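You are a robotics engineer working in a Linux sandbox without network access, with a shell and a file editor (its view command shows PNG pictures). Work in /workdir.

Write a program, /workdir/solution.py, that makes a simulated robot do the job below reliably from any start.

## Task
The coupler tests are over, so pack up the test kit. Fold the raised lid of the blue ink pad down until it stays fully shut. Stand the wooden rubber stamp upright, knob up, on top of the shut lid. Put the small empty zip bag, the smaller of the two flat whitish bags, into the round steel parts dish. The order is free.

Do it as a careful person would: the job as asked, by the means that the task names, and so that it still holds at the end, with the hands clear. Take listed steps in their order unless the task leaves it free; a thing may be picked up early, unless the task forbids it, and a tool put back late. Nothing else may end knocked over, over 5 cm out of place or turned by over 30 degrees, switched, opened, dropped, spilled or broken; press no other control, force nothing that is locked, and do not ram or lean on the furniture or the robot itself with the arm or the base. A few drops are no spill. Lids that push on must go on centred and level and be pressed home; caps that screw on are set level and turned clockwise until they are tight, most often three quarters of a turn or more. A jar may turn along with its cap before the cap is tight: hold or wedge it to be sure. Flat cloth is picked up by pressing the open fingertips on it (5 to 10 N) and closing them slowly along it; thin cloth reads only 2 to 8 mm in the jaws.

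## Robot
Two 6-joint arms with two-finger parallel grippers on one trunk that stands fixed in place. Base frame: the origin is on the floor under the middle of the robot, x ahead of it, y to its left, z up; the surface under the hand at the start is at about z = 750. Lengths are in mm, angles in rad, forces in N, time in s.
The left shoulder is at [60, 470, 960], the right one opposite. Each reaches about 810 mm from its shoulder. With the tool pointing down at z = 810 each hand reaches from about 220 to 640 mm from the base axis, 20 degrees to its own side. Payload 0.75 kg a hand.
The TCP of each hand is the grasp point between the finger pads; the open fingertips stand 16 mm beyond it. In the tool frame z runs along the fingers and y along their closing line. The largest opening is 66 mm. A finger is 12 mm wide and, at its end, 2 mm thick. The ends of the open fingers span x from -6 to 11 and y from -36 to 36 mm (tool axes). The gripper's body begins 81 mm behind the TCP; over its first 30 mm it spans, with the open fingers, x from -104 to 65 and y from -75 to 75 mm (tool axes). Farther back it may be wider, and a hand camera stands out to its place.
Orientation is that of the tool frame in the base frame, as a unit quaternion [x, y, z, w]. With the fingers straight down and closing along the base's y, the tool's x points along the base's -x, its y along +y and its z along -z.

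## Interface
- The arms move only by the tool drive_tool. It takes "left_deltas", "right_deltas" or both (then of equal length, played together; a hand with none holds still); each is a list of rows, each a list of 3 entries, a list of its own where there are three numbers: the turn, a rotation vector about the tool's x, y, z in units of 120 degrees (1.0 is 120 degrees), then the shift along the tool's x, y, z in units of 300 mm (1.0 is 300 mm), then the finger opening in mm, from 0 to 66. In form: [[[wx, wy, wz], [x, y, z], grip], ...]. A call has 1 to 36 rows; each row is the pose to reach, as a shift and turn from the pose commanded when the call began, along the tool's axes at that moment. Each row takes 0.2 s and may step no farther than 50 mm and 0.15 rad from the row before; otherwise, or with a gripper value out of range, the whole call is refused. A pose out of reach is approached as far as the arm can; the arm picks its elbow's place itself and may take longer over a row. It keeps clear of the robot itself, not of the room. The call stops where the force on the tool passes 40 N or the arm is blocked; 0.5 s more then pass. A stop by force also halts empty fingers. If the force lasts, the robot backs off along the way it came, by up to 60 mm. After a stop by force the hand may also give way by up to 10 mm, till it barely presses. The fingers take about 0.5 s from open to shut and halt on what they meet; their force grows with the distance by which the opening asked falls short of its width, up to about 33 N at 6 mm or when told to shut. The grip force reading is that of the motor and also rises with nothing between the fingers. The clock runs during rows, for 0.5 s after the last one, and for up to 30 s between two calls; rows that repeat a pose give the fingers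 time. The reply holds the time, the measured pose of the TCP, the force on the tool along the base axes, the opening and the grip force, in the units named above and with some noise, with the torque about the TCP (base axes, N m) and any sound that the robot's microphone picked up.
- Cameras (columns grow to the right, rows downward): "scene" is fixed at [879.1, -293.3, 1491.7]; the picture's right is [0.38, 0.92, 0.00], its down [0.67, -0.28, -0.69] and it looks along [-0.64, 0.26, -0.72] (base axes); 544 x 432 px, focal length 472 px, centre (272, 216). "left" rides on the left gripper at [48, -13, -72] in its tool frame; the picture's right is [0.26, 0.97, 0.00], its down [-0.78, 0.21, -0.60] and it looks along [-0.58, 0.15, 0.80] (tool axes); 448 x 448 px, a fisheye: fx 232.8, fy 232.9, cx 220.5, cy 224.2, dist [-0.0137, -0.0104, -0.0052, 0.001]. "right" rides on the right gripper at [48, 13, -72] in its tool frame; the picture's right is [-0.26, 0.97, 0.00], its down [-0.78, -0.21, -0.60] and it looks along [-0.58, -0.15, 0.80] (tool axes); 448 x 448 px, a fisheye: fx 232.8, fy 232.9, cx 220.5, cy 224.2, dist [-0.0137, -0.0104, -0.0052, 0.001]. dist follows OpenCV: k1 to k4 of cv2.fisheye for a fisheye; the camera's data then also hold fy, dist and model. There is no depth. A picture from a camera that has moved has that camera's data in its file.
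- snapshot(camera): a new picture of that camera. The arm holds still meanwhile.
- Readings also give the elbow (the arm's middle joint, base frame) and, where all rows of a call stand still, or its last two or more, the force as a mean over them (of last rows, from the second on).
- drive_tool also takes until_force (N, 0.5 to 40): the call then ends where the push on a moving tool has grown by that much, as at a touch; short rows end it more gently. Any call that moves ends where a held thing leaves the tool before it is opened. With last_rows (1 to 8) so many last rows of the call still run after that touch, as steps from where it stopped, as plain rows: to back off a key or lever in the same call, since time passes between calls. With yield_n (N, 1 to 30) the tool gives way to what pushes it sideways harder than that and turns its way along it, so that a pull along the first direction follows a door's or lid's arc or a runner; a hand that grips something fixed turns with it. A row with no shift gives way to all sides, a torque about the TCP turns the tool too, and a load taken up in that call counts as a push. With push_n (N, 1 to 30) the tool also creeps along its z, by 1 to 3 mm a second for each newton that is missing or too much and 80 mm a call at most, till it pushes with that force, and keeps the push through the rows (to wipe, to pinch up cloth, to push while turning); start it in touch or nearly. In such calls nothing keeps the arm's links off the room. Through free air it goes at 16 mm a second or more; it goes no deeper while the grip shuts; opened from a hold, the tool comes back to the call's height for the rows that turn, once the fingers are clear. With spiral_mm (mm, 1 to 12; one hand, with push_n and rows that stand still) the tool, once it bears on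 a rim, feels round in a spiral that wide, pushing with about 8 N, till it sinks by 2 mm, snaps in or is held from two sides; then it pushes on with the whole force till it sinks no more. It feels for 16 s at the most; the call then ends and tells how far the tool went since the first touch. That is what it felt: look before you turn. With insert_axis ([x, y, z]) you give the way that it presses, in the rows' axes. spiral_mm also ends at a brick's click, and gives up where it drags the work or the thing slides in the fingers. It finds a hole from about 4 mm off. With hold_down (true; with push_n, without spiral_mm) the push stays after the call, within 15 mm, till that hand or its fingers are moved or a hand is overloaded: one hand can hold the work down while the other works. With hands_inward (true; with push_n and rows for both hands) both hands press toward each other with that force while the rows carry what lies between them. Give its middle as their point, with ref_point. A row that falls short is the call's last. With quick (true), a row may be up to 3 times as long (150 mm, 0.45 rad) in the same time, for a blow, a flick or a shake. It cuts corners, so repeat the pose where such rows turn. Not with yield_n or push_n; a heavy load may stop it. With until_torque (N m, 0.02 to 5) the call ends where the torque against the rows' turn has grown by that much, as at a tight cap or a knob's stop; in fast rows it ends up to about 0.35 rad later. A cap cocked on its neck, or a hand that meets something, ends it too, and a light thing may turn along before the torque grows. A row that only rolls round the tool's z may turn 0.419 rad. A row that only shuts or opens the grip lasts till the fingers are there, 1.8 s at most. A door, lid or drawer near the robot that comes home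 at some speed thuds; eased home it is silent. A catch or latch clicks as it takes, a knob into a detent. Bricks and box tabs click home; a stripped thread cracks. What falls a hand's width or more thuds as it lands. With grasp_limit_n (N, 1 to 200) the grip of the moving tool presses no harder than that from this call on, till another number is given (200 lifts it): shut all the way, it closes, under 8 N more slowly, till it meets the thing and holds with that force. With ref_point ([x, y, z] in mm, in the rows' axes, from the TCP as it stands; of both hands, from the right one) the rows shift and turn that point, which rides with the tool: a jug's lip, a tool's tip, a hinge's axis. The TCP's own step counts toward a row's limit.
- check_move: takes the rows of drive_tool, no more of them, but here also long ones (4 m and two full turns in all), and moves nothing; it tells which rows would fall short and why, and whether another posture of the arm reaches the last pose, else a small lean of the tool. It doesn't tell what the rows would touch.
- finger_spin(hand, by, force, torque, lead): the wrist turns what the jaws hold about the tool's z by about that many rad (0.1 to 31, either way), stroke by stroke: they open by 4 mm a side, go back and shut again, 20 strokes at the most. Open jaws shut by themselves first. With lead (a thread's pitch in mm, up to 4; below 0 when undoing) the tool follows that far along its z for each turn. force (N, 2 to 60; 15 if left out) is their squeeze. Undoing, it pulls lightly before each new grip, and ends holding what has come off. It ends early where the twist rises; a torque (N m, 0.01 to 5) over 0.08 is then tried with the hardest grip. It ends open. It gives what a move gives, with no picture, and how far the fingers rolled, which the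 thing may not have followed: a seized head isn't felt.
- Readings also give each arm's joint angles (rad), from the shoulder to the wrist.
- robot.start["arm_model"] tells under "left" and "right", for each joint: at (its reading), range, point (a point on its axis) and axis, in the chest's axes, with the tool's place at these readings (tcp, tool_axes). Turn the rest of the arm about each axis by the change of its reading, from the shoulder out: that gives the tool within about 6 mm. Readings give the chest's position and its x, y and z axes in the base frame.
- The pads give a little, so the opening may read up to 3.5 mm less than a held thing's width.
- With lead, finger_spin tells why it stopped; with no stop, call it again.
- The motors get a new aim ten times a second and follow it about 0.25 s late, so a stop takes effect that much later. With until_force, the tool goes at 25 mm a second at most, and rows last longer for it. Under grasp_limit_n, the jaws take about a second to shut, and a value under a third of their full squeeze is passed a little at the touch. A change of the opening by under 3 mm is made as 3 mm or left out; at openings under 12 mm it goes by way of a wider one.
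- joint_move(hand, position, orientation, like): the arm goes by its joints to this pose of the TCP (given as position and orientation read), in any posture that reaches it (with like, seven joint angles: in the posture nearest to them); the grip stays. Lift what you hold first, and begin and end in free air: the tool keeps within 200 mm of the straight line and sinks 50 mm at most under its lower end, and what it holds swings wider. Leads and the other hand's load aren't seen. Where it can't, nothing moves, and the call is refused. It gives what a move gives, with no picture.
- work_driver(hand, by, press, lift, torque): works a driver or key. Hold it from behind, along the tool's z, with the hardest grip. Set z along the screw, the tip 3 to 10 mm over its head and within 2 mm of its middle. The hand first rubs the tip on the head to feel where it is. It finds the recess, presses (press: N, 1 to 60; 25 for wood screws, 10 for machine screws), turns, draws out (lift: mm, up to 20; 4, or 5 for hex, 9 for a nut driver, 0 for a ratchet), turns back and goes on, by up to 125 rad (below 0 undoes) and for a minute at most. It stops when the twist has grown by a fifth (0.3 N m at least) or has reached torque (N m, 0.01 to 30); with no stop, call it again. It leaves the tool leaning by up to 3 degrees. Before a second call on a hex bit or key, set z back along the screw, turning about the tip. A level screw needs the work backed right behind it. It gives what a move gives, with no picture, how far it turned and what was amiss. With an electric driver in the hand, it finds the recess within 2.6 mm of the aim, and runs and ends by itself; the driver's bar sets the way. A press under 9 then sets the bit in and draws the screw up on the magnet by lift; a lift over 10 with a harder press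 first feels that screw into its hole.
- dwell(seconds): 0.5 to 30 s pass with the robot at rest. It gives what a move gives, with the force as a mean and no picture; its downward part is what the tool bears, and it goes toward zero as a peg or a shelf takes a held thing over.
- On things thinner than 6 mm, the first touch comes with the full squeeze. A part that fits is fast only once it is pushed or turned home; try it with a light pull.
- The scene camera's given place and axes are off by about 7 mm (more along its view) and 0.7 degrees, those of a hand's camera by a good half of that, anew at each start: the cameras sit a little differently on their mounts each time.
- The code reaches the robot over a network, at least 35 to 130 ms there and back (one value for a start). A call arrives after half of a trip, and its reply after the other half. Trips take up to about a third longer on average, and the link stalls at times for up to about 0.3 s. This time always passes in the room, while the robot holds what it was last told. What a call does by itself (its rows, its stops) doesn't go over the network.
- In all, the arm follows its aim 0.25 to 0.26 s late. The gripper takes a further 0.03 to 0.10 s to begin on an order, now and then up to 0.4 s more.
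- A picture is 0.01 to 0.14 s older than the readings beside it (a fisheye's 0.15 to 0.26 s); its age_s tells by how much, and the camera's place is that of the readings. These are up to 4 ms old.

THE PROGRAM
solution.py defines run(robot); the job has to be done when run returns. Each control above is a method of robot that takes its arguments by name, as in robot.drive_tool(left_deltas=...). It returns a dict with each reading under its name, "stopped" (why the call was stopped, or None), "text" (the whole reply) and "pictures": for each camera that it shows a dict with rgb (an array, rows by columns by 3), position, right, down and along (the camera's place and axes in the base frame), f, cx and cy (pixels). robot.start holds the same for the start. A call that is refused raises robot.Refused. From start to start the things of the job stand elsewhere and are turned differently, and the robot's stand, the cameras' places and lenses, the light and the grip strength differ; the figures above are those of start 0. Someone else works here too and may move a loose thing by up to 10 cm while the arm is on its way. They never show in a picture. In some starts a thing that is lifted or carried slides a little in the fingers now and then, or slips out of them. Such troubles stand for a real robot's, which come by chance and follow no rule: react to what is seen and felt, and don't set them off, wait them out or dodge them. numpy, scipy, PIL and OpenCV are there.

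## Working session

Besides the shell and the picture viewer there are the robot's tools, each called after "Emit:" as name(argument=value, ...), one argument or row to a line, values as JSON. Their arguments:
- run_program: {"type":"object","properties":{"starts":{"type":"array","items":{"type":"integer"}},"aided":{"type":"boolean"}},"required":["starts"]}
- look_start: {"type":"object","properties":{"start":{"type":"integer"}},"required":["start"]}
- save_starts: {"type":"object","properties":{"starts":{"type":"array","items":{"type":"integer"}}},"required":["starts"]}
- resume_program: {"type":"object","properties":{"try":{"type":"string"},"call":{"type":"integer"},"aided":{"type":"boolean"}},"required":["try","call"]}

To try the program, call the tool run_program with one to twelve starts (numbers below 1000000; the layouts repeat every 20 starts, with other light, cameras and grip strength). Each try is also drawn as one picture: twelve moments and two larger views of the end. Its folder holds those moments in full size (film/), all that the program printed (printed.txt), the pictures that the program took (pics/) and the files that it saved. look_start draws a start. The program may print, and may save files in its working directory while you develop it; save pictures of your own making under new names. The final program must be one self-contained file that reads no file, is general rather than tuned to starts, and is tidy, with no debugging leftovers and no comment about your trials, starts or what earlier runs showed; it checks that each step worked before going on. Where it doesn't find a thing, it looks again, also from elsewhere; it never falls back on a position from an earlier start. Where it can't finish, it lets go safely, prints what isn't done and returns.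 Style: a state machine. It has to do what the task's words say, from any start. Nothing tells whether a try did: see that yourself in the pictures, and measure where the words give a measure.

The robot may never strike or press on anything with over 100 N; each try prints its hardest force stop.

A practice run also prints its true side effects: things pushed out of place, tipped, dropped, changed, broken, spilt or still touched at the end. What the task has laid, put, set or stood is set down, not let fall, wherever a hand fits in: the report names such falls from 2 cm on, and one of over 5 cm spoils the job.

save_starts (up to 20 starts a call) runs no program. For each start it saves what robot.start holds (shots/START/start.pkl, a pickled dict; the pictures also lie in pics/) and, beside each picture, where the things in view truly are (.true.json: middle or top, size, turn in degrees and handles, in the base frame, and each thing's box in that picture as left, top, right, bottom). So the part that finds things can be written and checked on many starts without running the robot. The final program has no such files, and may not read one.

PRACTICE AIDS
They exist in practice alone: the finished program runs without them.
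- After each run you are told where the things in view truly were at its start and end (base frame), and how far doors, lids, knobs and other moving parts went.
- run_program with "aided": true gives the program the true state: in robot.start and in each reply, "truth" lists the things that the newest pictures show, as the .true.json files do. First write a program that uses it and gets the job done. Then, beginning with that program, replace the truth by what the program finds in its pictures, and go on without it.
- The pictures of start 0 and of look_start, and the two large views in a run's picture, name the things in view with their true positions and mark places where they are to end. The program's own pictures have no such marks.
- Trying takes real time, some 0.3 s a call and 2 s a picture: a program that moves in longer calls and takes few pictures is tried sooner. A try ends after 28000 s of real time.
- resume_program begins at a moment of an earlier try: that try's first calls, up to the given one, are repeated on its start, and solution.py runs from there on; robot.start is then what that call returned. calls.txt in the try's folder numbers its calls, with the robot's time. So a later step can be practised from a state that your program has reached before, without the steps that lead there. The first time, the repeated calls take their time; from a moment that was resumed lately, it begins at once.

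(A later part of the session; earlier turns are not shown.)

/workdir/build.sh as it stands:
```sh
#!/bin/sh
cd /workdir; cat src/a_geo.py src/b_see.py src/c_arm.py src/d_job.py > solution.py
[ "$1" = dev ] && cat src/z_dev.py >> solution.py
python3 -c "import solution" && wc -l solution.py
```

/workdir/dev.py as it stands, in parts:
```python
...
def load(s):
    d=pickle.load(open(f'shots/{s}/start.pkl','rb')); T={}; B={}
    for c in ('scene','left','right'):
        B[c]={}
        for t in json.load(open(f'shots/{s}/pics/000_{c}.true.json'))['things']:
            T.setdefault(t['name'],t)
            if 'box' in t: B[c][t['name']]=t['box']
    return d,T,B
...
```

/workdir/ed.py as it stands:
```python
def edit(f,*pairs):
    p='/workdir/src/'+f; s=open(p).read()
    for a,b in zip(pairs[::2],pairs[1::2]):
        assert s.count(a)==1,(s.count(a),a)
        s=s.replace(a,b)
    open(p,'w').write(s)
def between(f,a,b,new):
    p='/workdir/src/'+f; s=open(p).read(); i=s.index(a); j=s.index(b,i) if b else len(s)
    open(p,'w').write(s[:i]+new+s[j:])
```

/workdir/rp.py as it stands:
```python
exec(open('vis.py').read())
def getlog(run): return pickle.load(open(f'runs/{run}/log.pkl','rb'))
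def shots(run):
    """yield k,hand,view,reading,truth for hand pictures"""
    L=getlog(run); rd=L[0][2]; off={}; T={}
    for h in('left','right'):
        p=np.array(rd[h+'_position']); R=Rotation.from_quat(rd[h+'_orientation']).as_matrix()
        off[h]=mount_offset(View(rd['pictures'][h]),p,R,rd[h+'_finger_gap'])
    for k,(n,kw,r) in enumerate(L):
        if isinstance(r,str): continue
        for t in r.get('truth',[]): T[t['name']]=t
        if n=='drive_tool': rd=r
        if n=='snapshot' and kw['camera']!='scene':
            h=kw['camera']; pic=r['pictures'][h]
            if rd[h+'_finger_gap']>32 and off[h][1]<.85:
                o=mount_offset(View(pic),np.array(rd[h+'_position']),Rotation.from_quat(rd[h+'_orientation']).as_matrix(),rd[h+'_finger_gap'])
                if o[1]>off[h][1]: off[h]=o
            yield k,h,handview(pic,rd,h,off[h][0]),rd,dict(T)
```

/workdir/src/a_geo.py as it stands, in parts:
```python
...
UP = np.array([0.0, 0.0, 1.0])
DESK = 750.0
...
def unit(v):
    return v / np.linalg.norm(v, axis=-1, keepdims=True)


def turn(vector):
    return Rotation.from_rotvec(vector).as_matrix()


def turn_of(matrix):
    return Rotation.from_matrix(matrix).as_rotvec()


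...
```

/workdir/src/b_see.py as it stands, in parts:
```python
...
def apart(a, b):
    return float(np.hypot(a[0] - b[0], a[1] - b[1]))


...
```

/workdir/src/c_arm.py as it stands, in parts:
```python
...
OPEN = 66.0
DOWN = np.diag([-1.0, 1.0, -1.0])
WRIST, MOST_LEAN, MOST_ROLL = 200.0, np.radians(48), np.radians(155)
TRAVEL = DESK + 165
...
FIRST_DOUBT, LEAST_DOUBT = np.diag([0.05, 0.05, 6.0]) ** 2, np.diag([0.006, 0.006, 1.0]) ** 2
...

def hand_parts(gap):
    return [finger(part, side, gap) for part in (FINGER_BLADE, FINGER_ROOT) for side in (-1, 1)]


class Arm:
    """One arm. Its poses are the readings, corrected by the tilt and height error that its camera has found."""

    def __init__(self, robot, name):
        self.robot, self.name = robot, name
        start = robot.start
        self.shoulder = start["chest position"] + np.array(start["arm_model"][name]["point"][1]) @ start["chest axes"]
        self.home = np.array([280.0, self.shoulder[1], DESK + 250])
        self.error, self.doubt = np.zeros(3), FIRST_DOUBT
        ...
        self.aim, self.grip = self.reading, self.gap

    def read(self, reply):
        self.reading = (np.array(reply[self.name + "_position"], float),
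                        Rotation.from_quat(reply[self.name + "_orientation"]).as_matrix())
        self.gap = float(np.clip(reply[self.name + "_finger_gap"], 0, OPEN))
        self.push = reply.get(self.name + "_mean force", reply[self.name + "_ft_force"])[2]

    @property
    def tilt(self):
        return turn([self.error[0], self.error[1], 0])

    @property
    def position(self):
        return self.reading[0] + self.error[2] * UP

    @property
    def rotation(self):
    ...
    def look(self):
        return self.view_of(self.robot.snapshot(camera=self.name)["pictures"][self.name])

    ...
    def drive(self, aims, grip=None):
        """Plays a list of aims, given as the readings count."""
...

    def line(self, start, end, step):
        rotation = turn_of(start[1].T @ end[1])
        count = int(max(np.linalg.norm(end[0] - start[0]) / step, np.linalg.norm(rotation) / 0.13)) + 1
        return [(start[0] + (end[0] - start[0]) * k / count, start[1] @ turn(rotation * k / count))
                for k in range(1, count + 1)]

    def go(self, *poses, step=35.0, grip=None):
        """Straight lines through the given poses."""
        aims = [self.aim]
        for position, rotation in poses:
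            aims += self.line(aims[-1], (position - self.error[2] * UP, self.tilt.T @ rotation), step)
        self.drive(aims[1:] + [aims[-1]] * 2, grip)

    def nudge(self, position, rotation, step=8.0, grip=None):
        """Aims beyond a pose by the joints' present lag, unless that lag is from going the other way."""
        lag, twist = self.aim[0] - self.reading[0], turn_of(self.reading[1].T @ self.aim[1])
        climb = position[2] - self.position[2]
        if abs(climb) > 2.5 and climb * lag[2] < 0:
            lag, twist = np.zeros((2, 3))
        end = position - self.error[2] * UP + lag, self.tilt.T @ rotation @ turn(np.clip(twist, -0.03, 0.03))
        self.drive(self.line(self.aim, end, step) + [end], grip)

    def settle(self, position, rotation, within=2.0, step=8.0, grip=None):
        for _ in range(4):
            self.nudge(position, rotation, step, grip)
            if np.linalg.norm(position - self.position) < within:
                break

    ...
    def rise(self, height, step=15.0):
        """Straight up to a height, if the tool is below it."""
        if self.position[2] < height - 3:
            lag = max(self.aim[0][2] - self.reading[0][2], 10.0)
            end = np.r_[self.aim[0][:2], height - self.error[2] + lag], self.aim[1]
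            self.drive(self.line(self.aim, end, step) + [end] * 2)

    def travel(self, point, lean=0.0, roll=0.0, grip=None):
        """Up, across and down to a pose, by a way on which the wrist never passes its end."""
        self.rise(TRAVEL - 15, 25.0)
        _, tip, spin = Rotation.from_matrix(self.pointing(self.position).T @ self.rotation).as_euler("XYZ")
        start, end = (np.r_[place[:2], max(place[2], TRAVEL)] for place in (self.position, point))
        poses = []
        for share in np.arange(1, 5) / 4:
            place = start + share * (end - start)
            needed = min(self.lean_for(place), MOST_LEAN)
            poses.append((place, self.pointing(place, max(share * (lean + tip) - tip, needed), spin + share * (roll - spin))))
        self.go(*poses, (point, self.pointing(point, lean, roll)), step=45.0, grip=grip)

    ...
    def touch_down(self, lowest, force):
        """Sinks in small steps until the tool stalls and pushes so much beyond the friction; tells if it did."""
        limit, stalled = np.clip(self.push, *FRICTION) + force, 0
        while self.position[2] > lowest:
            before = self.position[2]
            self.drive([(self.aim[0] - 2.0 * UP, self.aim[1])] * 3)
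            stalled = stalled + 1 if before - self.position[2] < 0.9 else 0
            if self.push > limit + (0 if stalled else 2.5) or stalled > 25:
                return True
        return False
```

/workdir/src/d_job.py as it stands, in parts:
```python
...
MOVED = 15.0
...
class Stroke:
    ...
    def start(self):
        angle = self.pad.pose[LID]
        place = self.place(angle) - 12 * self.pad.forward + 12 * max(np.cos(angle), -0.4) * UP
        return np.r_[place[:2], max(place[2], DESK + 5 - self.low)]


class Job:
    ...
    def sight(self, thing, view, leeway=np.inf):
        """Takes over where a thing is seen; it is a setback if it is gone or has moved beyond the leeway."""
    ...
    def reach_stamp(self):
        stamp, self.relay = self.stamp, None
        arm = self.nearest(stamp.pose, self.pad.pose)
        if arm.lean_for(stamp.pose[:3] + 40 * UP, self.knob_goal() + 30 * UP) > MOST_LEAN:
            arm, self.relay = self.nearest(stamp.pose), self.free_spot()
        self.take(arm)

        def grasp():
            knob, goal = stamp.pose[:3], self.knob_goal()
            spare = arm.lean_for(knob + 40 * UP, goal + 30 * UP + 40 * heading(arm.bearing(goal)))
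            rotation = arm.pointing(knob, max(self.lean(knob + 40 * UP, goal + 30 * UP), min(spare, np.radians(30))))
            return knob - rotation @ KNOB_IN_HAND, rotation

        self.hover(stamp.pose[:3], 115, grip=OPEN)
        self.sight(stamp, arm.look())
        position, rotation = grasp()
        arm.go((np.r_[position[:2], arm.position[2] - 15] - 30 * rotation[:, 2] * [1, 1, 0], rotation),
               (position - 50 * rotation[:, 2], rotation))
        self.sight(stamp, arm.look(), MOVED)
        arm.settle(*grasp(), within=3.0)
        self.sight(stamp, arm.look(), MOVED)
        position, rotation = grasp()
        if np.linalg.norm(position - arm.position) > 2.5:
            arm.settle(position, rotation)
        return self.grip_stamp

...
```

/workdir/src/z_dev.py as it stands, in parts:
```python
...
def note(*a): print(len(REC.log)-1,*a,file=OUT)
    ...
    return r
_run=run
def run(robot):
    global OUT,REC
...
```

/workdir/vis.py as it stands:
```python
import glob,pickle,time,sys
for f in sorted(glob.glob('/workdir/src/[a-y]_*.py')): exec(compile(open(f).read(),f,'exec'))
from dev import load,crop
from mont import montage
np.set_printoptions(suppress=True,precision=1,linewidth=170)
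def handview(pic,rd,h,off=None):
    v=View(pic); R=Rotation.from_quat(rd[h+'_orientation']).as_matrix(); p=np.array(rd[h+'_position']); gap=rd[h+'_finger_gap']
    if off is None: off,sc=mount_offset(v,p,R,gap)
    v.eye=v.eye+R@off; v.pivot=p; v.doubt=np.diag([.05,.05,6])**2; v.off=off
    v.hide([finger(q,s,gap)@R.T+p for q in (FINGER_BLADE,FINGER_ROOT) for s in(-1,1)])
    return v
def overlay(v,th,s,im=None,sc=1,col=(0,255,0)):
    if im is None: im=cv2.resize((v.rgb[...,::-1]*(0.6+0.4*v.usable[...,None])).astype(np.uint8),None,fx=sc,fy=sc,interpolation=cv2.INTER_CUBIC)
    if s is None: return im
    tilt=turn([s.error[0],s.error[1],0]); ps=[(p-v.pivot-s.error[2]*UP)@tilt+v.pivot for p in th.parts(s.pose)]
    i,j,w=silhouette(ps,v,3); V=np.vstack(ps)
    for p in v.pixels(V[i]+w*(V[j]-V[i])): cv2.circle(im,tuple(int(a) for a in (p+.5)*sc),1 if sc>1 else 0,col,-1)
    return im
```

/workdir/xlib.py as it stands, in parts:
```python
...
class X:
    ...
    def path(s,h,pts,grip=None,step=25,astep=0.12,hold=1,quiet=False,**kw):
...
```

```bash
cd /workdir && cat > t22.py <<'E'
exec(open('rp.py').read())
import matplotlib; matplotlib.use('Agg')
E
python3 -c "import matplotlib" ; python3 - <<'E'
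import pickle,numpy as np,pprint
L=pickle.load(open('/workdir/runs/012_start4/log.pkl','rb'))
pprint.pprint(L[0][2]['arm_model'],width=200)
print(L[8][2]['text']); print(L[8][2].keys())
E
```

```text
{'left': {'at': [0.75817, 0.33022, 0.0, 1.38998, -0.00035, 1.43257, 0.75555],
          'axis': [[0.0, 0.0, -1.0], [0.6876, 0.7261, 0.0], [0.0, 0.0, 0.0], [0.6876, 0.7261, 0.0], [-0.718, 0.68, 0.1488], [0.6876, 0.726, 0.0003], [0.0079, -0.0078, 0.9999]],
          'point': [[60.0, 470.0, -48.0], [60.0, 470.0, 0.0], [60.0, 470.0, 0.0], [171.5, 364.4, 264.5], [315.1, 228.4, 234.7], [386.9, 160.4, 219.9], [386.1, 161.2, 115.1]],
          'range': [[-3.05433, 3.05433], [-1.81514, 1.22173], [0.0, 0.0], [0.03491, 3.10669], [-3.05433, 3.05433], [-1.8326, 2.19911], [-3.05433, 3.05433]],
          'slides': [False, False, False, False, False, False, False],
          'tcp': [385.4, 162.0, 20.1],
          'tool_axes': [[-1.0, 0.0019, 0.0071], [0.0019, 1.0, 0.0078], [-0.0071, 0.0078, -0.9999]]},
 'right': {'at': [0.88087, 0.15725, 0.0, 1.47079, 0.00035, 1.52332, 0.87965],
           'axis': [[0.0, 0.0, 1.0], [-0.7713, 0.6365, 0.0], [0.0, 0.0, 0.0], [-0.7713, 0.6365, 0.0], [0.6354, 0.7701, -0.0573], [-0.7713, 0.6365, 0.0003], [-0.0065, -0.0074, -1.0]],
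           'point': [[60.0, -470.0, -48.1], [60.0, -470.0, 0.0], [60.0, -470.0, 0.0], [127.3, -388.4, 287.0], [254.4, -234.4, 275.5], [318.0, -157.4, 269.8], [317.3, -158.1, 165.0]],
           'range': [[-3.05433, 3.05433], [-1.81514, 1.22173], [0.0, 0.0], [0.03491, 3.10669], [-3.05433, 3.05433], [-1.8326, 2.19911], [-3.05433, 3.05433]],
           'slides': [False, False, False, False, False, False, False],
           'tcp': [316.7, -158.8, 70.1],
           'tool_axes': [[-1.0, -0.0004, 0.0057], [-0.0004, 1.0, -0.0074], [-0.0057, -0.0074, -1.0]]}}
time_s: 27.0
left_position: [489.9, 70.0, 785.9]
left_orientation: [0.218, 0.971, -0.056, 0.08]
left_ft_force: [20.3, -19.3, -6.1]
left_moment: [0.24, 0.41, 0.01]
left_finger_gap: 0.0
left_gripper_force: 24.8
left_joint angles: [0.744, 0.904, 0.0, 1.066, 0.023, 0.979, 0.29]
left_elbow: [261.1, 286.0, 1099.0]
right_position: [278.7, -470.1, 996.3]
right_orientation: [-0.001, 1.0, 0.005, -0.005]
right_ft_force: [6.3, 0.6, 0.4]
right_moment: [0.02, 0.17, -0.01]
right_finger_gap: 66.0
right_gripper_force: 0.1
right_joint angles: [-0.01, -0.436, 0.0, 2.211, 0.01, 1.377, -0.014]
right_elbow: [-13.0, -468.9, 1257.1]
left joints allow a turn about the tool's z of: [3.316, -2.793]
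chest position: [0.1, -0.0, 959.9]
chest axes: [[1.0, 0.0, 0.0], [0.0, 1.0, 0.0], [0.0, 0.0, 1.0]]
dict_keys(['stopped', 'text', 'time_s', 'left_position', 'left_orientation', 'left_ft_force', 'left_moment', 'left_finger_gap', 'left_gripper_force', 'left_joint angles', 'left_elbow', 'right_position', 'right_orientation', 'right_ft_force', 'right_moment', 'right_finger_gap', 'right_gripper_force', 'right_joint angles', 'right_elbow', "left joints allow a turn about the tool's z of", 'chest position', 'chest axes', 'truth', 'pictures'])Traceback (most recent call last):
  File "<string>", line 1, in <module>
    import matplotlib
ModuleNotFoundError: No module named 'matplotlib'
```

```bash
cd /workdir && cat > t22.py <<'E'
exec(open('rp.py').read())
J=[0,1,3,4,5,6]
def fk(m,q):
    R=np.eye(3); t=np.zeros(3); ax=[];pt=[]
    for j in J:
        a=unit(np.array(m['axis'][j],float)); p=np.array(m['point'][j],float)
        ax.append(R@a); pt.append(R@p+t)
        r=turn(a*(q[j]-m['at'][j])); t=t+R@(p-r@p); R=R@r
    tcp=R@np.array(m['tcp'])+t; Rt=R@Rotation.from_matrix(np.array(m['tool_axes']).T).as_matrix()
    Jm=np.array([np.r_[np.cross(a,tcp-p),a] for a,p in zip(ax,pt)]).T
    return tcp+[0,0,960],Rt,Jm
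def data(run):
    L=getlog(run); s=L[0][2]; out=[]
    pose=lambda r,h:(np.array(r[h+'_position']),Rotation.from_quat(r[h+'_orientation']).as_matrix())
    aim={h:pose(s,h) for h in('left','right')}; q0={h:np.array(s[h+'_joint angles']) for h in aim}; qa0={h:q0[h].copy() for h in aim}
    for k,(n,kw,r) in enumerate(L):
        if n!='drive_tool' or isinstance(r,str): continue
        h=list(kw)[0][:-7]; row=kw[h+'_deltas'][-1]; p,R=aim[h]
        aim[h]=p+R@np.array(row[1])*300,R@turn(np.array(row[0])*np.radians(120))
        m=s['arm_model'][h]; q=np.array(r[h+'_joint angles']); rp,rR=pose(r,h)
        fp,fR,Jm=fk(m,q); qa=q.copy()
        for _ in range(4):
            ap,aR,Jm=fk(m,qa); e=np.r_[aim[h][0]-(ap+rp-fp),turn_of(aim[h][1]@(rR@fR.T@aR).T)]
            qa[J]+=np.linalg.solve(Jm,e)
        out.append((k,h,q[J],(qa-q)[J],(q-q0[h])[J],(qa-qa0[h])[J],rp,rp-fp,np.array(r[h+'_ft_force']),aim[h][0]-rp)); q0[h]=q; qa0[h]=qa
    return out
if __name__=='__main__':
    np.set_printoptions(precision=0,formatter={'float':lambda v:f'{v:5.0f}'})
    for k,h,q,lag,mv,amv,rp,fe,F,cl in data(sys.argv[1])[int(sys.argv[2]):int(sys.argv[3])]:
        print(f'{k:3d}',h[0],'lag',lag*1e3,'moved',mv*1e3,'cart lag',cl,'F',F)
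E
python3 t22.py 012_start4 0 110
```

```text
  1 r lag [    8   -11    -4   -10     1    14] moved [ -890  -588   737    10  -143  -894] cart lag [    0    -0     4] F [   11     2     4]
  2 l lag [    2    12    -7     2     6    -4] moved [   63   384  -450    -2    45  -349] cart lag [   -1    -1    -4] F [  -16    19    -4]
  4 l lag [   -2     0    16     2   -21    -5] moved [  -85   194  -145    46  -228  -121] cart lag [    1     0    -5] F [  -20    17     1]
  6 l lag [    0     5    12    -2   -15    -1] moved [   -2    -2   185     0  -222   -12] cart lag [   -1     1    -6] F [    2    -2     5]
  8 l lag [   -0   -36    11     5   -13    -4] moved [   11    -2    87   -21   -49    16] cart lag [    3    -4    18] F [   20   -19    -6]
  9 l lag [    1   -36     9     4    -7    -3] moved [    1   -59    28     7    -9    -2] cart lag [    2    -3    19] F [   19   -18    -6]
 10 l lag [    2   -39    15     2   -14     2] moved [    2   -25    30     0    -1     0] cart lag [    2    -3    19] F [   20   -17    -4]
 11 l lag [    2   -38    14     1   -14     4] moved [    3   -29    42     0   -13     3] cart lag [    2    -3    18] F [   20   -17    -4]
 13 l lag [   -0   -33    -9    -1    -0     2] moved [    2   -96  -129    -2   227     9] cart lag [    3    -2    22] F [    0     0    -9]
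 14 l lag [   -1   -13     5     3     3    -2] moved [   40    -2   -21   -16   280    98] cart lag [   -1     1     5] F [    2    -2    -1]
 16 l lag [   -1     1     7    -3   -10     3] moved [  -50   216  -211    28  -145   -59] cart lag [    1     1    -3] F [  -19    17    -0]
 18 l lag [   -0    10    13    -4   -16     1] moved [   -2    26   110    -5  -161    -2] cart lag [   -1     2    -9] F [    3    -3     5]
 19 l lag [    0    11     8    -3    -7    -1] moved [    0     6    15     0   -16     0] cart lag [   -2     2    -9] F [    3    -3     7]
 21 l lag [    2   -33     2     0    -3    -0] moved [    9   -16    82   -12   -36     9] cart lag [    3    -4    19] F [   21   -20    -6]
 22 l lag [    2   -39    11     1   -12     2] moved [    3   -45    18     0    -2     1] cart lag [    3    -4    19] F [   21   -19    -4]
 23 l lag [   -0   -43    20     4   -18     1] moved [    4   -20    24     0    -5     4] cart lag [    2    -3    19] F [   19   -19    -5]
 24 l lag [    0   -40    16     5   -15     3] moved [    1   -26    39     0   -12     2] cart lag [    2    -3    18] F [   21   -19    -4]
 25 l lag [    4   -38    11     0   -11     5] moved [    0   -26    40     7   -16     3] cart lag [    1    -4    18] F [   19   -17    -5]
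 26 l lag [    4   -42    19    -1   -14    -1] moved [    9   -19    24    -9    -5    12] cart lag [    0    -3    18] F [   16   -15    -5]
 28 l lag [    3   -40    22     2   -20     1] moved [   11   -52    79     0   -28     0] cart lag [    0    -3    16] F [   18   -16    -5]
 29 l lag [    2   -38    18     2   -18     5] moved [    3   -20    35     0   -14     4] cart lag [    1    -3    16] F [   18   -16    -5]
 30 l lag [    3   -36    16     3   -16     3] moved [    7   -38    59    -2   -25    15] cart lag [    0    -3    15] F [   15   -15    -5]
 31 l lag [    1   -35    14     4   -15    -1] moved [    7   -16    33    -2   -15     7] cart lag [    1    -3    15] F [   16   -16    -5]
 33 l lag [   -0   -31     7     8    -6    -6] moved [    5   -22    35    -1   -14     6] cart lag [    1    -3    14] F [   15   -15    -5]
 34 l lag [    1   -33    12    10   -11    -6] moved [    4   -11    24     0    -9     1] cart lag [    0    -3    14] F [   15   -14    -4]
 35 l lag [    2   -32    11     1   -12    -6] moved [    5   -16    32     8   -16     4] cart lag [    1    -3    14] F [   15   -15    -4]
 36 l lag [    2   -33    11     3   -10     2] moved [    5   -10    30    -8   -22    -2] cart lag [    0    -3    14] F [   14   -15    -6]
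 38 l lag [    4   -20     4    -3    -3     8] moved [    9    -2    52   -11   -49    21] cart lag [    1    -2     9] F [   12   -12    -3]
 39 l lag [    2   -30     6     5    -5     1] moved [    7   -17    24    -8   -18    12] cart lag [    1    -3    13] F [   13   -16    -6]
 40 l lag [    3   -31     8     9    -9    -4] moved [    2   -16    27     5   -19     2] cart lag [    0    -4    13] F [   13   -14    -6]
 41 l lag [    4    -3     4    -1    -2     3] moved [    3     0    20     1   -21     2] cart lag [   -2    -0     0] F [    6    -6     1]
 43 l lag [   -1    -0     8     9    -6    -9] moved [    7     0     7    -8    -7    12] cart lag [   -2     1    -2] F [    6    -4     2]
 44 l lag [   -1     2     4     4    -2   -10] moved [    2     0    30    10   -30    -2] cart lag [   -1     1    -2] F [    5    -5     3]
 45 l lag [    1     8     7     2    -6    -6] moved [    0     0     5    -5    -7     0] cart lag [   -3     2    -6] F [    3    -3     5]
 46 l lag [    1    11     8     4    -7    -4] moved [    3     3    11    -2   -15     0] cart lag [   -3     2    -7] F [    2    -2     6]
 47 l lag [   -2    12     9    10    -7    -8] moved [    4     7     5    -3   -11     6] cart lag [   -3     3    -8] F [    3    -2     7]
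 48 l lag [   -2    14     9     4   -10    -1] moved [   -2     4     4    10    -1    -7] cart lag [   -2     3    -9] F [    1    -2     6]
 49 l lag [   -1    14     9     4   -10    -4] moved [    0     5     5    -3   -13     8] cart lag [   -3     3    -9] F [    3    -2     6]
 50 l lag [   -1    15     7     4    -9    -4] moved [    0     4     2     0    -3     0] cart lag [   -2     3    -9] F [    3    -2     6]
 51 l lag [   -1    17     8     1   -11    -1] moved [    0     1     0     0    -5     0] cart lag [   -3     3   -10] F [   -2     2    10]
 52 l lag [   -2    22     8     5   -12    -5] moved [    0     0     0     0    -4     0] cart lag [   -3     4   -12] F [   -3     3    12]
 53 l lag [   -1   -28    -5     4     0    -4] moved [    0   -97   -27    -2   175     0] cart lag [    3    -4    15] F [    0    -0   -10]
 55 l lag [   -2   -33    -0     3    -0    -4] moved [    0   -88   -90     0   179     0] cart lag [    1    -1    15] F [    1    -2    -9]
 56 l lag [   -0     7    -6     8     3    -5] moved [  281   316  -660    -7   405  -454] cart lag [   -1    -1    -2] F [  -11    24    -4]
 58 l lag [   -2     2    22     7   -19    -5] moved [  -12    98    42    17  -139    -8] cart lag [   -2     2    -8] F [   -0    -3     6]
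 60 l lag [   -1     6    13    11    -9    -8] moved [    0    68    64     0  -135    -2] cart lag [   -3     2    -7] F [    1    -2     5]
 62 l lag [   -1     5     6    11    -5    -9] moved [    0     2     7     0    -7     0] cart lag [   -2     1    -5] F [    0    -2     5]
 63 l lag [   -1     5     6    11    -4    -9] moved [    0     0     0     0     0     0] cart lag [   -2     1    -5] F [    1    -2     6]
 64 l lag [   -1   -38    -9    11     5    -7] moved [    0   -18   -29     0    98     0] cart lag [    1    -6    24] F [    0    -1    -9]
 65 l lag [   -1   -41    -3    11     3    -7] moved [    0    -8   -23     0    31     0] cart lag [    1    -5    24] F [    0    -1    -9]
 66 l lag [   -3   -30     5     3    -9    -6] moved [ -276  -287   529    -1  -254     2] cart lag [    3    -2    13] F [   14   -15    -5]
 68 l lag [   -3    -7    -7     5     0    -6] moved [  -22     0   -21    26    33   -26] cart lag [    2    -2     5] F [   -7     7    -4]
 69 l lag [    3    13    -4    -1     2     3] moved [    0     7    -4     0     2     0] cart lag [   -1    -0    -5] F [   -6     6     3]
 70 l lag [    4    14    -9     2     4     5] moved [    0    14    -1    -2     1     0] cart lag [   -1    -2    -4] F [  -11    13     0]
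 72 l lag [    4    14    -6     2     1    -0] moved [    3    20   -23    -2    16     3] cart lag [   -2    -2    -5] F [  -12    14     1]
 73 l lag [    4    11    -5     1     0     0] moved [    0     5    -2     0     0     0] cart lag [   -1    -1    -4] F [  -11    12     3]
 74 l lag [    4    14    -3     1    -4     0] moved [    0     2     0     0     0     0] cart lag [   -2    -1    -6] F [   -5     6     4]
 75 l lag [    3    15    -2     1    -1     2] moved [    2     1     0     0    -9     0] cart lag [   -2    -0    -7] F [   -2     1     5]
 76 l lag [    3    16     1     2    -3     1] moved [    0     2     0     0    -5     0] cart lag [   -3     0    -8] F [    1     0     7]
 77 l lag [    3    19     1     2    -5    -2] moved [    0     2     0     0    -2     2] cart lag [   -3     0   -10] F [   -6     7     8]
 78 l lag [    2    23     2     2    -5    -2] moved [    0     0     0     0    -3     0] cart lag [   -3     1   -11] F [   -2     4    11]
 79 l lag [    3    23     1     0    -4    -0] moved [    0     0     0     0    -2     0] cart lag [   -3     1   -11] F [    5    -5     1]
 80 l lag [    3    23     0     0    -3    -0] moved [    0     0     2     0     0     0] cart lag [   -3     1   -11] F [    6    -5     1]
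 81 l lag [    3    24    -1     0    -2    -1] moved [    0    -2     0     0    -2     0] cart lag [   -3     1   -11] F [    6    -6     1]
 82 l lag [    2   -32    -3    -1     4     1] moved [    0   -59   -84     0   199     5] cart lag [    1    -3    16] F [    5    -5    -8]
 84 l lag [    2   -35    -1     1     1     2] moved [    0   -23   -38     0    60     0] cart lag [    0    -2    17] F [    0    -0    -9]
 85 l lag [    2    -3    -9   -14    12     1] moved [ -834  -974   886    -7    21     9] cart lag [   -0     2     3] F [   12    -1     1]
 86 r lag [    1     8     4   -10   -11     1] moved [  492  1082  -958     0  -611    12] cart lag [    1    -0    -5] F [   -3    -2     4]
 88 r lag [   -1     8    -8    -7    -7     2] moved [    2   278  -276    -1   -13    -5] cart lag [    3    -0    -1] F [  -19   -11     3]
 90 r lag [    3    10   -14   -13    -3     4] moved [   11   200  -271   -60    49    35] cart lag [    2     1    -1] F [  -24   -13     5]
 92 r lag [    3     2     8   -11    -9     4] moved [    3     9     0   -14   -22     5] cart lag [   -1     0    -4] F [    1    -1     4]
 93 r lag [    3    -5     8   -10    -9     3] moved [    0     0    21     2    -6     2] cart lag [   -0     1     1] F [    1     2     3]
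 94 r lag [    2   -11     6   -12    -4     7] moved [    0     0     2     5    -3    -7] cart lag [    1     0     6] F [   13     7     1]
 95 r lag [    2   -17     2   -16    -3    12] moved [    0     0    -2     0     5     0] cart lag [    3     1    11] F [  -14    -8     1]
 96 r lag [    2   -14     6   -17    -9    13] moved [    0     0    -1     0     0     0] cart lag [    3     1     9] F [   -3    -2     0]
 97 r lag [    2    -9     3   -16    -9    12] moved [    0     0     0     0     0     0] cart lag [    3     0     6] F [   -5    -3     2]
 98 r lag [    2    -6     4   -15   -12    12] moved [    0     0    -2     0    -2     0] cart lag [    2     0     4] F [  -18    -9     4]
 99 r lag [    2    -3     3   -17    -9    13] moved [    0     0     0     0    -1     0] cart lag [    2    -0     2] F [   -9    -6     4]
100 r lag [    2    -0     5   -16   -12    13] moved [    0     0     0     0    -6     0] cart lag [    1    -1    -0] F [  -13    -7     5]
101 r lag [    1     0     9   -17   -17    14] moved [    0     3    -2     0     0     0] cart lag [    1    -1    -2] F [  -23   -13     6]
102 r lag [    1     2     8   -17   -18    14] moved [    0     2    -2     0     0     0] cart lag [    1    -1    -3] F [  -22   -13     7]
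103 r lag [    1     5     9   -15   -17    12] moved [    0     2    -3     0    -3     0] cart lag [    1    -1    -5] F [  -22   -12     8]
104 r lag [    1     4    15   -18   -20    15] moved [    0     2    -2     0    -4     0] cart lag [   -0    -2    -7] F [  -21   -11     8]
105 r lag [    2     8    13   -19   -18    17] moved [    0     3    -5     0    -1     0] cart lag [   -1    -2    -9] F [  -22   -12     9]
106 r lag [    2    12    10   -17   -12    15] moved [    0     2     0    -1    -6     0] cart lag [   -2    -2   -11] F [  -12    -8     9]
107 r lag [    1    15    10   -16   -14    13] moved [    0     0     0     0    -3     0] cart lag [   -2    -2   -13] F [  -17   -10    11]
108 r lag [    1    15    14   -14   -14    12] moved [    0     2    -4     0    -4     0] cart lag [   -3    -3   -14] F [   -8    -5    10]
109 r lag [    1    19    12   -17   -13    14] moved [    0     1    -1     0    -1     0] cart lag [   -3    -3   -16] F [  -21   -12    13]
110 r lag [    1    15    19    -9   -13     0] moved [    0     6    -7    -7     1    14] cart lag [   -5    -3   -16] F [  -22   -11    12]
111 r lag [    1    14    19    -7    -8    -0] moved [    0     0     1    -2    -8     0] cart lag [   -5    -4   -16] F [    2     0    11]
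112 r lag [   -1    13    21     0    -9    -6] moved [    2     0     0    -5     0     5] cart lag [   -6    -4   -16] F [   -3    -1    10]
113 r lag [    0    14    19    -6    -7     5] moved [   -2     0    -1     7     2   -12] cart lag [   -6    -4   -16] F [  -14    -8     8]
114 r lag [    0   -46     5    -5    -3     2] moved [    0   -47    19     3    97    -5] cart lag [    6     3    30] F [   14     6    -9]
115 r lag [    1   -21     6   -13    -4    12] moved [  -68  -800  1169    23   136    10] cart lag [    2    -1     7] F [   14     8    -4]
117 r lag [    1     4    12   -10   -14     4] moved [   37    -2    49     7   -62    -2] cart lag [   -2    -2    -4] F [    5     2     4]
119 r lag [    1    14     4   -16    -4    11] moved [    3   105    35   -12  -149    13] cart lag [   -2    -3    -6] F [    2     1     6]
121 r lag [    1    13     3    -7    -1     2] moved [    0     0     2    -7     0     7] cart lag [   -2    -2    -6] F [    1    -0     4]
122 r lag [    1    12     4   -14    -3    16] moved [    2     2     0     3    -2   -13] cart lag [   -2    -3    -5] F [    3     1     4]
123 r lag [    0    12     1   -11     0    12] moved [    0     0     1    -2     0     6] cart lag [   -2    -2    -5] F [   -1    -1     5]
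124 r lag [    1    11     1   -17     0    17] moved [    0     0     0     6     0    -6] cart lag [   -1    -3    -4] F [   -4    -1     5]
125 r lag [    1   -21    -6    -6     0    -0] moved [   -2  -128   -41     0   205    -1] cart lag [    4     2     9] F [    2     1    -9]
127 r lag [    2   -22    -1    -6    -5     0] moved [    0   -83   -74     3   160    -7] cart lag [    3     1     9] F [    1     1    -8]
128 r lag [    3   -12     7   -14     1    10] moved [ -431  -629   341     7   255     5] cart lag [   -2    -2     1] F [   12     2     0]
129 l lag [    5     5     2     3     2    -2] moved [  836   906  -860    -3   -63    -2] cart lag [   -3    -1    -3] F [  -11    14    -3]
131 l lag [    5    -1    -3   -13     9     9] moved [ -835  -908   857    -4    63    -2] cart lag [   -1     2     1] F [   14    -0     1]
```

```bash
cd /workdir && cat > t23.py <<'E'
exec(open('t22.py').read().split("if __name__")[0])
import os
runs=[os.path.basename(d) for d in sorted(glob.glob('runs/01[0-9]_start*')) if os.path.exists(d+'/log.pkl')]
D=[(r,)+d for r in runs for d in data(r)]
pickle.dump(D,open('/tmp/D.pkl','wb'))
E
python3 t23.py; cat > t24.py <<'E'
import pickle,numpy as np
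np.set_printoptions(formatter={'float':lambda v:f'{v:6.1f}'},linewidth=200)
D=pickle.load(open('/tmp/D.pkl','rb'))
run=np.array([d[0]+d[2][0] for d in D]); q=np.array([d[3] for d in D]); lag=np.array([d[4] for d in D])*1e3; mv=np.array([d[5] for d in D])*1e3; amv=np.array([d[6] for d in D])*1e3; rp=np.array([d[7] for d in D]); fe=np.array([d[8] for d in D])
sh=np.array([[60,470 if d[2]=='left' else -470] for d in D]); reach=np.linalg.norm(rp[:,:2]-sh,axis=1)
print('fk err',np.percentile(np.linalg.norm(fe,axis=1),[50,90,100]))
for j in range(6):
  for s in(1,-1):
    m=(s*mv[:,j]>6)&(s*amv[:,j]>4)&(np.abs(mv).max(1)<220)
    print('joint',j,s,m.sum(),'pct',np.percentile(lag[m,j],[5,25,50,75,95]),end=' by reach ')
    for a,b in((0,350),(350,450),(450,520),(520,580),(580,900)):
        k=m&(reach>a)&(reach<=b); print(f'{np.median(lag[k,j]) if k.sum() else np.nan:5.0f}±{np.std(lag[k,j]) if k.sum() else 0:2.0f}({k.sum()})',end='')
    print()
for j in(1,2,4):
  for s in(1,-1):
    m=(s*mv[:,j]>6)&(s*amv[:,j]>4)&(np.abs(mv).max(1)<220)
    print(j,s,np.array([np.median(lag[m&(run==r),j]) if (m&(run==r)).sum()>2 else np.nan for r in sorted(set(run))]))
E
python3 t24.py
```

```text
fk err [   0.5    0.8    1.6]
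joint 0 1 133 pct [  -0.1    1.7    2.8    4.2    6.2] by reach     3± 3(15)    3± 2(68)    3± 2(34)    2± 1(10)    3± 1(6)
joint 0 -1 82 pct [  -6.7   -3.7   -2.6   -1.2   -0.0] by reach    -3± 5(8)   -2± 2(25)   -2± 1(25)   -2± 1(10)   -3± 2(14)
joint 1 1 289 pct [   1.6    8.8   12.6   14.7   18.1] by reach    12± 4(47)   13± 5(123)   13± 2(70)    7± 4(17)    3± 5(32)
joint 1 -1 277 pct [ -44.8  -33.8  -26.9  -22.1  -16.9] by reach   -18± 5(21)  -22± 4(103)  -29± 4(82)  -37± 4(42)  -43± 6(29)
joint 2 1 329 pct [   1.1    4.9    8.0   10.9   17.9] by reach     6± 3(26)    7± 3(118)    8± 4(109)   13± 6(50)   12± 5(26)
joint 2 -1 277 pct [ -13.8   -9.4   -5.9   -2.7    5.8] by reach    -6± 3(33)   -7± 4(124)   -7± 5(57)   -5± 7(20)    2±10(43)
joint 3 1 119 pct [  -7.3    0.2    4.2    8.2   13.6] by reach     8± 7(21)    4± 7(36)    4± 5(25)    7± 3(18)   -1± 6(19)
joint 3 -1 117 pct [ -11.9   -5.6   -0.1    4.8   10.3] by reach    -6± 8(21)   -0± 7(44)    0± 5(25)    6± 4(8)    2± 7(19)
joint 4 1 236 pct [  -9.1   -1.9    2.0    4.6    8.2] by reach     4± 3(30)    3± 4(96)    1± 4(51)    3± 5(19)   -5± 6(40)
joint 4 -1 529 pct [ -14.6   -8.2   -4.6   -1.2    2.4] by reach    -0± 4(63)   -3± 4(247)   -5± 4(108)  -10± 6(48)  -11± 5(63)
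joint 5 1 163 pct [  -7.1   -3.0    1.1    5.0    9.8] by reach     7± 9(23)   -0± 5(76)    2± 4(40)   -0± 2(9)    1± 5(15)
joint 5 -1 136 pct [ -12.4   -6.6   -3.9   -0.7    4.7] by reach    -6± 7(25)   -4± 5(37)   -4± 4(40)   -4± 3(19)   -1± 4(15)
1 1 [  10.4    nan   15.7   15.2   13.6   13.3   12.4    9.6   12.7   12.0    nan    4.3   13.8    2.3   14.2   13.3   11.8    9.2   10.5    nan   12.3    3.9   14.9   11.9    8.9    5.5   14.1    8.6]
1 -1 [ -21.1    nan  -21.0    nan  -26.0  -33.2  -35.3  -32.1  -28.1    nan    nan  -36.2  -26.2    nan  -27.9  -32.7    nan  -32.9  -35.9  -21.9  -29.2    nan    nan  -39.4  -26.9    nan  -26.8   -8.1]
2 1 [   6.4    9.4    4.4    nan    nan    3.9   11.9   11.4    8.7    nan    nan    3.8    7.1    9.3    9.3    9.4    nan    8.1   11.3    6.8    9.0    nan    nan   12.9    8.8    nan   11.3    nan]
2 -1 [  -6.4    nan  -10.4   -6.3   -4.2   -5.8   -5.0   -5.3   -5.9    nan    nan   -4.9    nan    2.1  -11.5   -7.8   -5.9  -10.5   -3.4    nan   -6.7    1.1   -7.6    4.5   -3.8    nan   -5.4   -4.0]
4 1 [   4.2    nan    4.2    nan   -0.4    2.5    5.0    0.7    0.7    nan    nan    1.5    1.6   -4.8   -0.8    2.2    0.8    1.9    1.4   -2.9    4.4   -4.0    5.3   -2.6    1.0   -1.4   -0.1   -4.2]
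4 -1 [  -0.9   -2.2   -3.1   -6.2   -5.4   -4.6   -8.0  -10.8   -5.8   -9.7    nan   -3.7   -3.4   -9.8   -2.8   -8.1   -6.2   -6.9   -9.8   -8.9   -5.1   -1.9  -11.6   -9.8   -7.3  -10.5   -7.8   -5.0]
```

```bash
cd /workdir && sed -i "s/aim={h:pose(s,h) for h in('left','right')};/aim={h:(pose(s,h)[0],DOWN) for h in('left','right')};/" t22.py && python3 t23.py && python3 t24.py; python3 - <<'E'
import pickle,numpy as np
for s in range(0,60,4):
    d=pickle.load(open(f'/workdir/shots/{s}/start.pkl','rb')); print(s,*[(d[h+'_position'],d[h+'_orientation']) for h in('left','right')])
E
```

```text
fk err [   0.5    0.8    1.6]
joint 0 1 133 pct [   0.0    1.7    3.0    4.3    6.6] by reach     3± 3(15)    3± 2(68)    3± 2(34)    2± 1(10)    3± 1(6)
joint 0 -1 81 pct [  -6.2   -3.5   -2.5   -1.2   -0.1] by reach    -3± 5(8)   -3± 2(25)   -3± 1(24)   -2± 1(10)   -3± 2(14)
joint 1 1 289 pct [   1.0   10.4   13.9   16.6   22.1] by reach    16± 5(47)   15± 6(123)   14± 3(70)    6± 5(17)    2± 5(32)
joint 1 -1 277 pct [ -46.1  -35.3  -27.8  -21.8  -15.7] by reach   -17± 6(21)  -22± 5(103)  -30± 5(82)  -38± 4(42)  -44± 6(29)
joint 2 1 330 pct [  -1.2    4.2    7.0   10.7   16.6] by reach     7± 4(26)    6± 4(117)    7± 5(109)   12± 7(50)    8± 8(28)
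joint 2 -1 277 pct [ -14.3   -9.0   -5.4   -1.7    5.7] by reach    -5± 4(33)   -6± 4(124)   -8± 6(57)   -5± 6(20)    1±11(43)
joint 3 1 119 pct [  -3.2    0.0    2.3    5.0   10.8] by reach     4± 4(21)    1± 5(36)    3± 4(25)    4± 2(18)    2± 4(19)
joint 3 -1 117 pct [  -9.2   -5.1   -1.2    2.0    7.3] by reach    -5± 4(21)   -3± 5(44)   -1± 4(25)    1± 2(8)    1± 5(19)
joint 4 1 236 pct [ -17.8  -13.0   -9.6   -6.2   -1.8] by reach   -12± 4(30)  -10± 5(96)   -9± 4(51)   -6± 5(19)  -10± 7(40)
joint 4 -1 527 pct [ -24.2  -19.8  -15.9  -12.8   -8.2] by reach   -13± 5(63)  -16± 4(247)  -15± 5(106)  -19± 6(48)  -16± 6(63)
joint 5 1 163 pct [  -4.8   -0.5    2.7    7.2   11.3] by reach     7± 7(23)    3± 5(76)    2± 5(40)    1± 4(9)    1± 5(15)
joint 5 -1 136 pct [  -9.4   -4.2   -2.1    0.5    4.9] by reach    -3± 5(26)   -1± 4(36)   -2± 4(40)   -3± 3(19)   -1± 4(15)
1 1 [  13.4    nan   17.3   20.3   15.4   14.0   13.2   10.0   11.8   16.0    nan    4.7   15.5    1.2   16.6   14.4   12.9   15.2    9.2    nan   13.7    6.8   16.4   12.7    9.6    3.5   16.5   12.3]
1 -1 [ -19.7    nan  -19.9    nan  -25.6  -34.2  -35.3  -35.3  -31.4    nan    nan  -35.8  -27.8    nan  -27.5  -34.2    nan  -35.0  -38.9  -23.3  -30.2    nan    nan  -42.7  -26.8    nan  -26.6   -7.5]
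2 1 [   5.4    4.4    4.3    nan    nan    3.2    7.3   12.9    9.2    nan    nan    4.9    8.6    5.4    6.2    7.8    nan    6.8   13.0    1.6    8.5    1.4    nan   12.8    7.5    nan   11.3    nan]
2 -1 [  -8.8    nan   -7.2   -4.9   -4.9   -8.1   -4.7   -3.8   -1.8    nan    nan   -3.9    nan    0.9  -13.5   -6.7   -8.4  -14.4   -1.5    nan   -4.3   -9.3  -10.4    6.7   -6.2    nan   -4.4   -0.6]
4 1 [  -7.1    nan  -10.6    nan  -12.9   -8.5   -7.7  -11.0  -13.3    nan    nan   -3.0  -12.7   -8.8  -13.1   -6.3   -6.6   -9.5   -7.9   -9.1   -9.8   -7.1   -6.4  -13.5  -12.5  -10.1  -12.9  -15.7]
4 -1 [ -12.9  -12.2  -16.8  -16.5  -15.3  -12.8  -17.3  -21.2  -18.0  -20.4    nan   -8.3  -16.5  -16.2  -12.4  -15.4  -12.3  -18.4  -18.5  -12.1  -16.9  -13.7  -19.3  -16.8  -19.6  -18.5  -20.6  -23.6]
0 ([349.2, 230.5, 1059.3], [0.001, 1.0, 0.004, -0.004]) ([283.1, -60.9, 1052.4], [-0.001, 1.0, -0.005, -0.003])
4 ([385.4, 162.0, 980.2], [0.001, 1.0, 0.003, -0.003]) ([316.9, -158.8, 1030.1], [0.0, 1.0, -0.003, -0.003])
8 ([323.3, 143.4, 1025.7], [0.0, 1.0, 0.004, -0.004]) ([390.5, -148.6, 962.6], [-0.001, 1.0, -0.005, -0.004])
12 ([276.4, 88.6, 1069.3], [0.0, 1.0, 0.006, -0.003]) ([322.7, -146.1, 1058.3], [0.0, 1.0, -0.004, -0.002])
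16 ([388.9, 152.9, 974.9], [0.001, 1.0, 0.005, -0.005]) ([353.4, -223.5, 974.8], [-0.001, 1.0, -0.004, -0.004])
20 ([384.5, 270.4, 992.1], [0.001, 1.0, 0.003, -0.004]) ([395.2, -134.3, 975.1], [-0.001, 1.0, -0.005, -0.004])
24 ([336.1, 111.3, 1052.3], [0.002, 1.0, 0.004, -0.004]) ([371.1, -193.0, 1001.2], [0.0, 1.0, -0.004, -0.003])
28 ([270.9, 102.9, 1067.2], [0.001, 1.0, 0.004, -0.004]) ([273.4, -96.1, 1060.9], [-0.001, 1.0, -0.006, -0.004])
32 ([330.3, 128.3, 1036.2], [0.0, 1.0, 0.006, -0.004]) ([320.2, -151.8, 1064.7], [-0.002, 1.0, -0.004, -0.002])
36 ([343.3, 85.9, 1039.7], [0.001, 1.0, 0.006, -0.004]) ([327.6, -134.7, 1017.0], [0.0, 1.0, -0.005, -0.003])
40 ([367.7, 199.0, 1007.1], [0.001, 1.0, 0.004, -0.004]) ([283.0, -61.2, 1007.9], [-0.002, 1.0, -0.005, -0.004])
44 ([321.9, 147.5, 1044.4], [0.001, 1.0, 0.004, -0.003]) ([330.7, -127.4, 992.8], [0.0, 1.0, -0.004, -0.003])
48 ([365.3, 203.0, 1041.6], [0.001, 1.0, 0.003, -0.004]) ([378.1, -178.4, 1004.2], [-0.001, 1.0, -0.005, -0.005])
52 ([334.3, 117.2, 988.8], [0.001, 1.0, 0.005, -0.004]) ([328.2, -132.9, 1019.1], [0.0, 1.0, -0.004, -0.002])
56 ([326.3, 137.0, 1000.6], [0.001, 1.0, 0.005, -0.004]) ([317.6, -156.7, 1037.6], [0.0, 1.0, -0.005, -0.004])
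```

```bash
cd /workdir && cp -r src src_v1 && sed -i "s/aim={h:(pose(s,h)\[0\],DOWN) for h in('left','right')};/aim={h:pose(s,h) for h in('left','right')};/" t22.py && python3 - <<'E'
from ed import *
between('c_arm.py','class Arm:','    @property\n    def tilt','''def line(start, end, step, swing=0.13):
    """Poses in even steps from one pose to another."""
    rotation = turn_of(start[1].T @ end[1])
    count = int(max(np.linalg.norm(end[0] - start[0]) / step, np.linalg.norm(rotation) / swing)) + 1
    return [(start[0] + (end[0] - start[0]) * k / count, start[1] @ turn(rotation * k / count))
            for k in range(1, count + 1)]


class Joints:
    """The chain of an arm: poses from angles and back, and how far the soft joints trail their aims."""

    def __init__(self, start, name):
        model, axes = start["arm_model"][name], np.array(start["chest axes"])
        self.used = np.ptp(model["range"], axis=1) > 0
        self.zero, limits, ways, points = (np.array(model[key])[self.used] for key in ("at", "range", "axis", "point"))
        self.ways, self.points = unit(ways @ axes), start["chest position"] + points @ axes
        self.limits = np.maximum(limits[:, 0], [-4, -4, LEAST_ELBOW, -4, -4, -4]), limits[:, 1]
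        self.tool = tool_pose(start, name)

    def pose(self, angles):
        position, rotation = self.tool
        for spin, point in zip(turn(self.ways * (angles - self.zero)[:, None])[::-1], self.points[::-1]):
            position, rotation = point + spin @ (position - point), spin @ rotation
        return position, rotation

    def angles(self, pose, near):
        def misses(angles):
            position, rotation = self.pose(angles)
            return np.r_[position - pose[0], 300 * (rotation - pose[1]).ravel()]

        return least_squares(misses, np.clip(near, *self.limits), bounds=self.limits, ftol=1e-4, gtol=0.1).x

    def lag(self, angles, sides):
        """The lead that the joints need to keep turning to these sides; the shoulder's grows with its load."""
        reach = apart(self.pose(angles)[0], self.points[1])
        slack = np.array([0.0025, np.interp(reach, [330, 480], [0.014, 0.020]), 0.006, 0.002, 0.003, 0.002])
        return sides * slack - np.eye(6)[1] * np.interp(reach, [330, 480, 620], [0.003, 0.008, 0.020])


class Arm:
    """One arm. Its poses are the readings, corrected by the tilt and height error that its camera has found."""

    def __init__(self, robot, name):
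        self.robot, self.name, self.joints = robot, name, Joints(robot.start, name)
        self.shoulder = self.joints.points[1]
        self.home = np.array([280.0, self.shoulder[1], DESK + 250])
        self.error, self.doubt = np.zeros(3), FIRST_DOUBT
        self.mount, self.mount_score = np.zeros(3), 0.0
        self.sides, self.extra_lag = np.zeros((2, 6))
        self.read(robot.start)
        self.aim, self.grip = self.reading, self.gap

    def read(self, reply):
        self.reading = tool_pose(reply, self.name)
        self.angles = self.joints.angles(self.reading, np.array(reply[self.name + "_joint angles"])[self.joints.used])
        self.gap = float(np.clip(reply[self.name + "_finger_gap"], 0, OPEN))
        self.push = reply.get(self.name + "_mean force", reply[self.name + "_ft_force"])[2]

''')
edit('c_arm.py','def hand_parts(gap):','''def tool_pose(reply, name):
    return np.array(reply[name + "_position"], float), Rotation.from_quat(reply[name + "_orientation"]).as_matrix()


def hand_parts(gap):''',
'WRIST, MOST_LEAN, MOST_ROLL = 200.0, np.radians(48), np.radians(155)','WRIST, LEAST_ELBOW, MOST_LEAN, MOST_ROLL = 200.0, 0.25, np.radians(48), np.radians(155)')
between('c_arm.py','    def line(self','    def settle(','''    def go(self, *poses, step=35.0, grip=None):
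        """Straight lines through the given poses. A joint that turns back first has its slack taken up."""
        way = [self.reading]
        for position, rotation in poses:
            way += line(way[-1], (position - self.error[2] * UP, self.tilt.T @ rotation), step)
        aims, angles = [self.aim], self.angles
        for pose in way[1:]:
            before, angles = angles, self.joints.angles(pose, angles)
            sides = np.where(np.abs(angles - before) > 0.001, np.sign(angles - before), self.sides)
            stops, self.sides = [before] * any(sides != self.sides) + [angles], sides
            for stop in stops:
                aims += line(aims[-1], self.joints.pose(stop + self.joints.lag(stop, sides) + self.extra_lag), 49.0, 0.147)
        self.drive(aims[1:] + [aims[-1]] * 2, grip)

    def nudge(self, position, rotation, step=8.0, grip=None):
        """A slow move, which also shows how much more the joints trail than was thought."""
        self.go((position, rotation), step=step, grip=grip)
        lag = self.joints.angles(self.aim, self.angles) - self.angles
        self.extra_lag = np.clip(lag - self.joints.lag(self.angles, self.sides), -0.03, 0.03)

''')
edit('c_arm.py','''            lag = max(self.aim[0][2] - self.reading[0][2], 10.0)
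            end = np.r_[self.aim[0][:2], height - self.error[2] + lag], self.aim[1]
            self.drive(self.line(self.aim, end, step) + [end] * 2)
''','''            self.go((np.r_[self.position[:2], height], self.rotation), step=step)
''',
'''        poses = []
        for share''','''        poses, self.extra_lag = [], np.zeros(6)
        for share''',
'''        limit, stalled = np.clip''','''        self.go((self.position - 2.0 * UP, self.rotation))
        limit, stalled = np.clip''')
edit('z_dev.py',"_run=run\n","""_go=Arm.go
def go(self,*poses,**k):
    _go(self,*poses,**k); p,r=poses[-1]
    note('       miss',self.position-p,np.degrees(turn_of(r.T@self.rotation)),'sides',self.sides.astype(int),'extra',(self.extra_lag*1e3).round().astype(int))
Arm.go=go
_run=run
""")
between('d_job.py','''        self.sight(stamp, arm.look())
        position, rotation = grasp()''','''        arm.settle(*grasp(), within=3.0)''','''        self.sight(stamp, arm.look())
        for _ in range(3):
            (position, rotation), before = grasp(), stamp.pose
            ready = position - 50 * rotation[:, 2]
            arm.go((np.r_[ready[:2], max(ready[2], arm.position[2] - 15)], rotation), (ready, rotation), step=25.0)
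            self.sight(stamp, arm.look(), 2.5 * MOVED)
            if apart(stamp.pose, before) < 10:
                break
''')
E
./build.sh dev; python3 - <<'E'
exec(open('/workdir/rp.py').read())
L=getlog('012_start4'); j=Joints(L[0][2],'left'); t=time.time(); n=0
for k,(nm,kw,r) in enumerate(L):
    if nm=='drive_tool' and 'left_deltas' in kw:
        q=np.array(r['left_joint angles'])[j.used]; p=tool_pose(r,'left'); a=j.angles(p,q+0.1); n+=1
        if k%10==0: print(k,(a-q)*1e3,j.pose(a)[0]-p[0])
print((time.time()-t)/n)
E
```

```text
1369 solution.py
10 [ 1.4  0.   0.3 -2.4  1.2  2.3] [-0.  0. -0.]
30 [ 1.4  1.7 -2.8 -2.6  2.8  1.6] [-0.  0. -0.]
40 [ 1.8  1.8 -2.4 -4.3  3.8  5.9] [-0.  0. -0.]
50 [ 1.2  0.8 -2.1 -3.9  0.9  3.2] [-0.  0. -0.]
60 [ 0.   2.3 -2.7  0.   2.6  0. ] [-0.  0. -0.]
70 [ 0.6 -0.6 -0.4 -3.   0.6  1.8] [-0.  0. -0.]
80 [ 0.1 -0.8 -0.8  1.   0.8  0.2] [-0.  0. -0.]
0.001990195582894718
```

```bash
cd /workdir && grep '==' runs/012_start6/out.txt | tr '\n' ';'; echo; grep '==' runs/012_start8/out.txt | tr '\n' ';'
```

```text
0 == survey right;0 == choose right;0 == search right;0 == reach_lid right;8 == fold_lid left;35 == press_lid left;42 == choose left;42 == search left;42 == reach_stamp left;56 == grip_stamp right;59 == carry_stamp right;61 == set_stamp right;95 == check_stamp right;96 == choose right;96 == search right;96 == reach_bag right;104 == pinch_bag right;129 == carry_bag right;133 == drop_bag right;141 == check_bag right;142 == choose right;142 == review right;145 == check_stamp left;146 == choose left;146 == finish left;
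0 == survey right;0 == choose right;0 == search right;0 == reach_lid right;8 == fold_lid left;35 == press_lid left;39 == choose left;39 == search left;39 == reach_stamp left;53 == grip_stamp left;56 == carry_stamp left;59 == set_stamp left;73 == check_stamp left;74 == choose left;74 == search left;79 == reach_bag right;85 == pinch_bag right;101 == carry_bag right;105 == drop_bag right;113 == check_bag right;114 == choose right;114 == review right;117 == check_stamp left;118 == choose left;118 == finish left;
```

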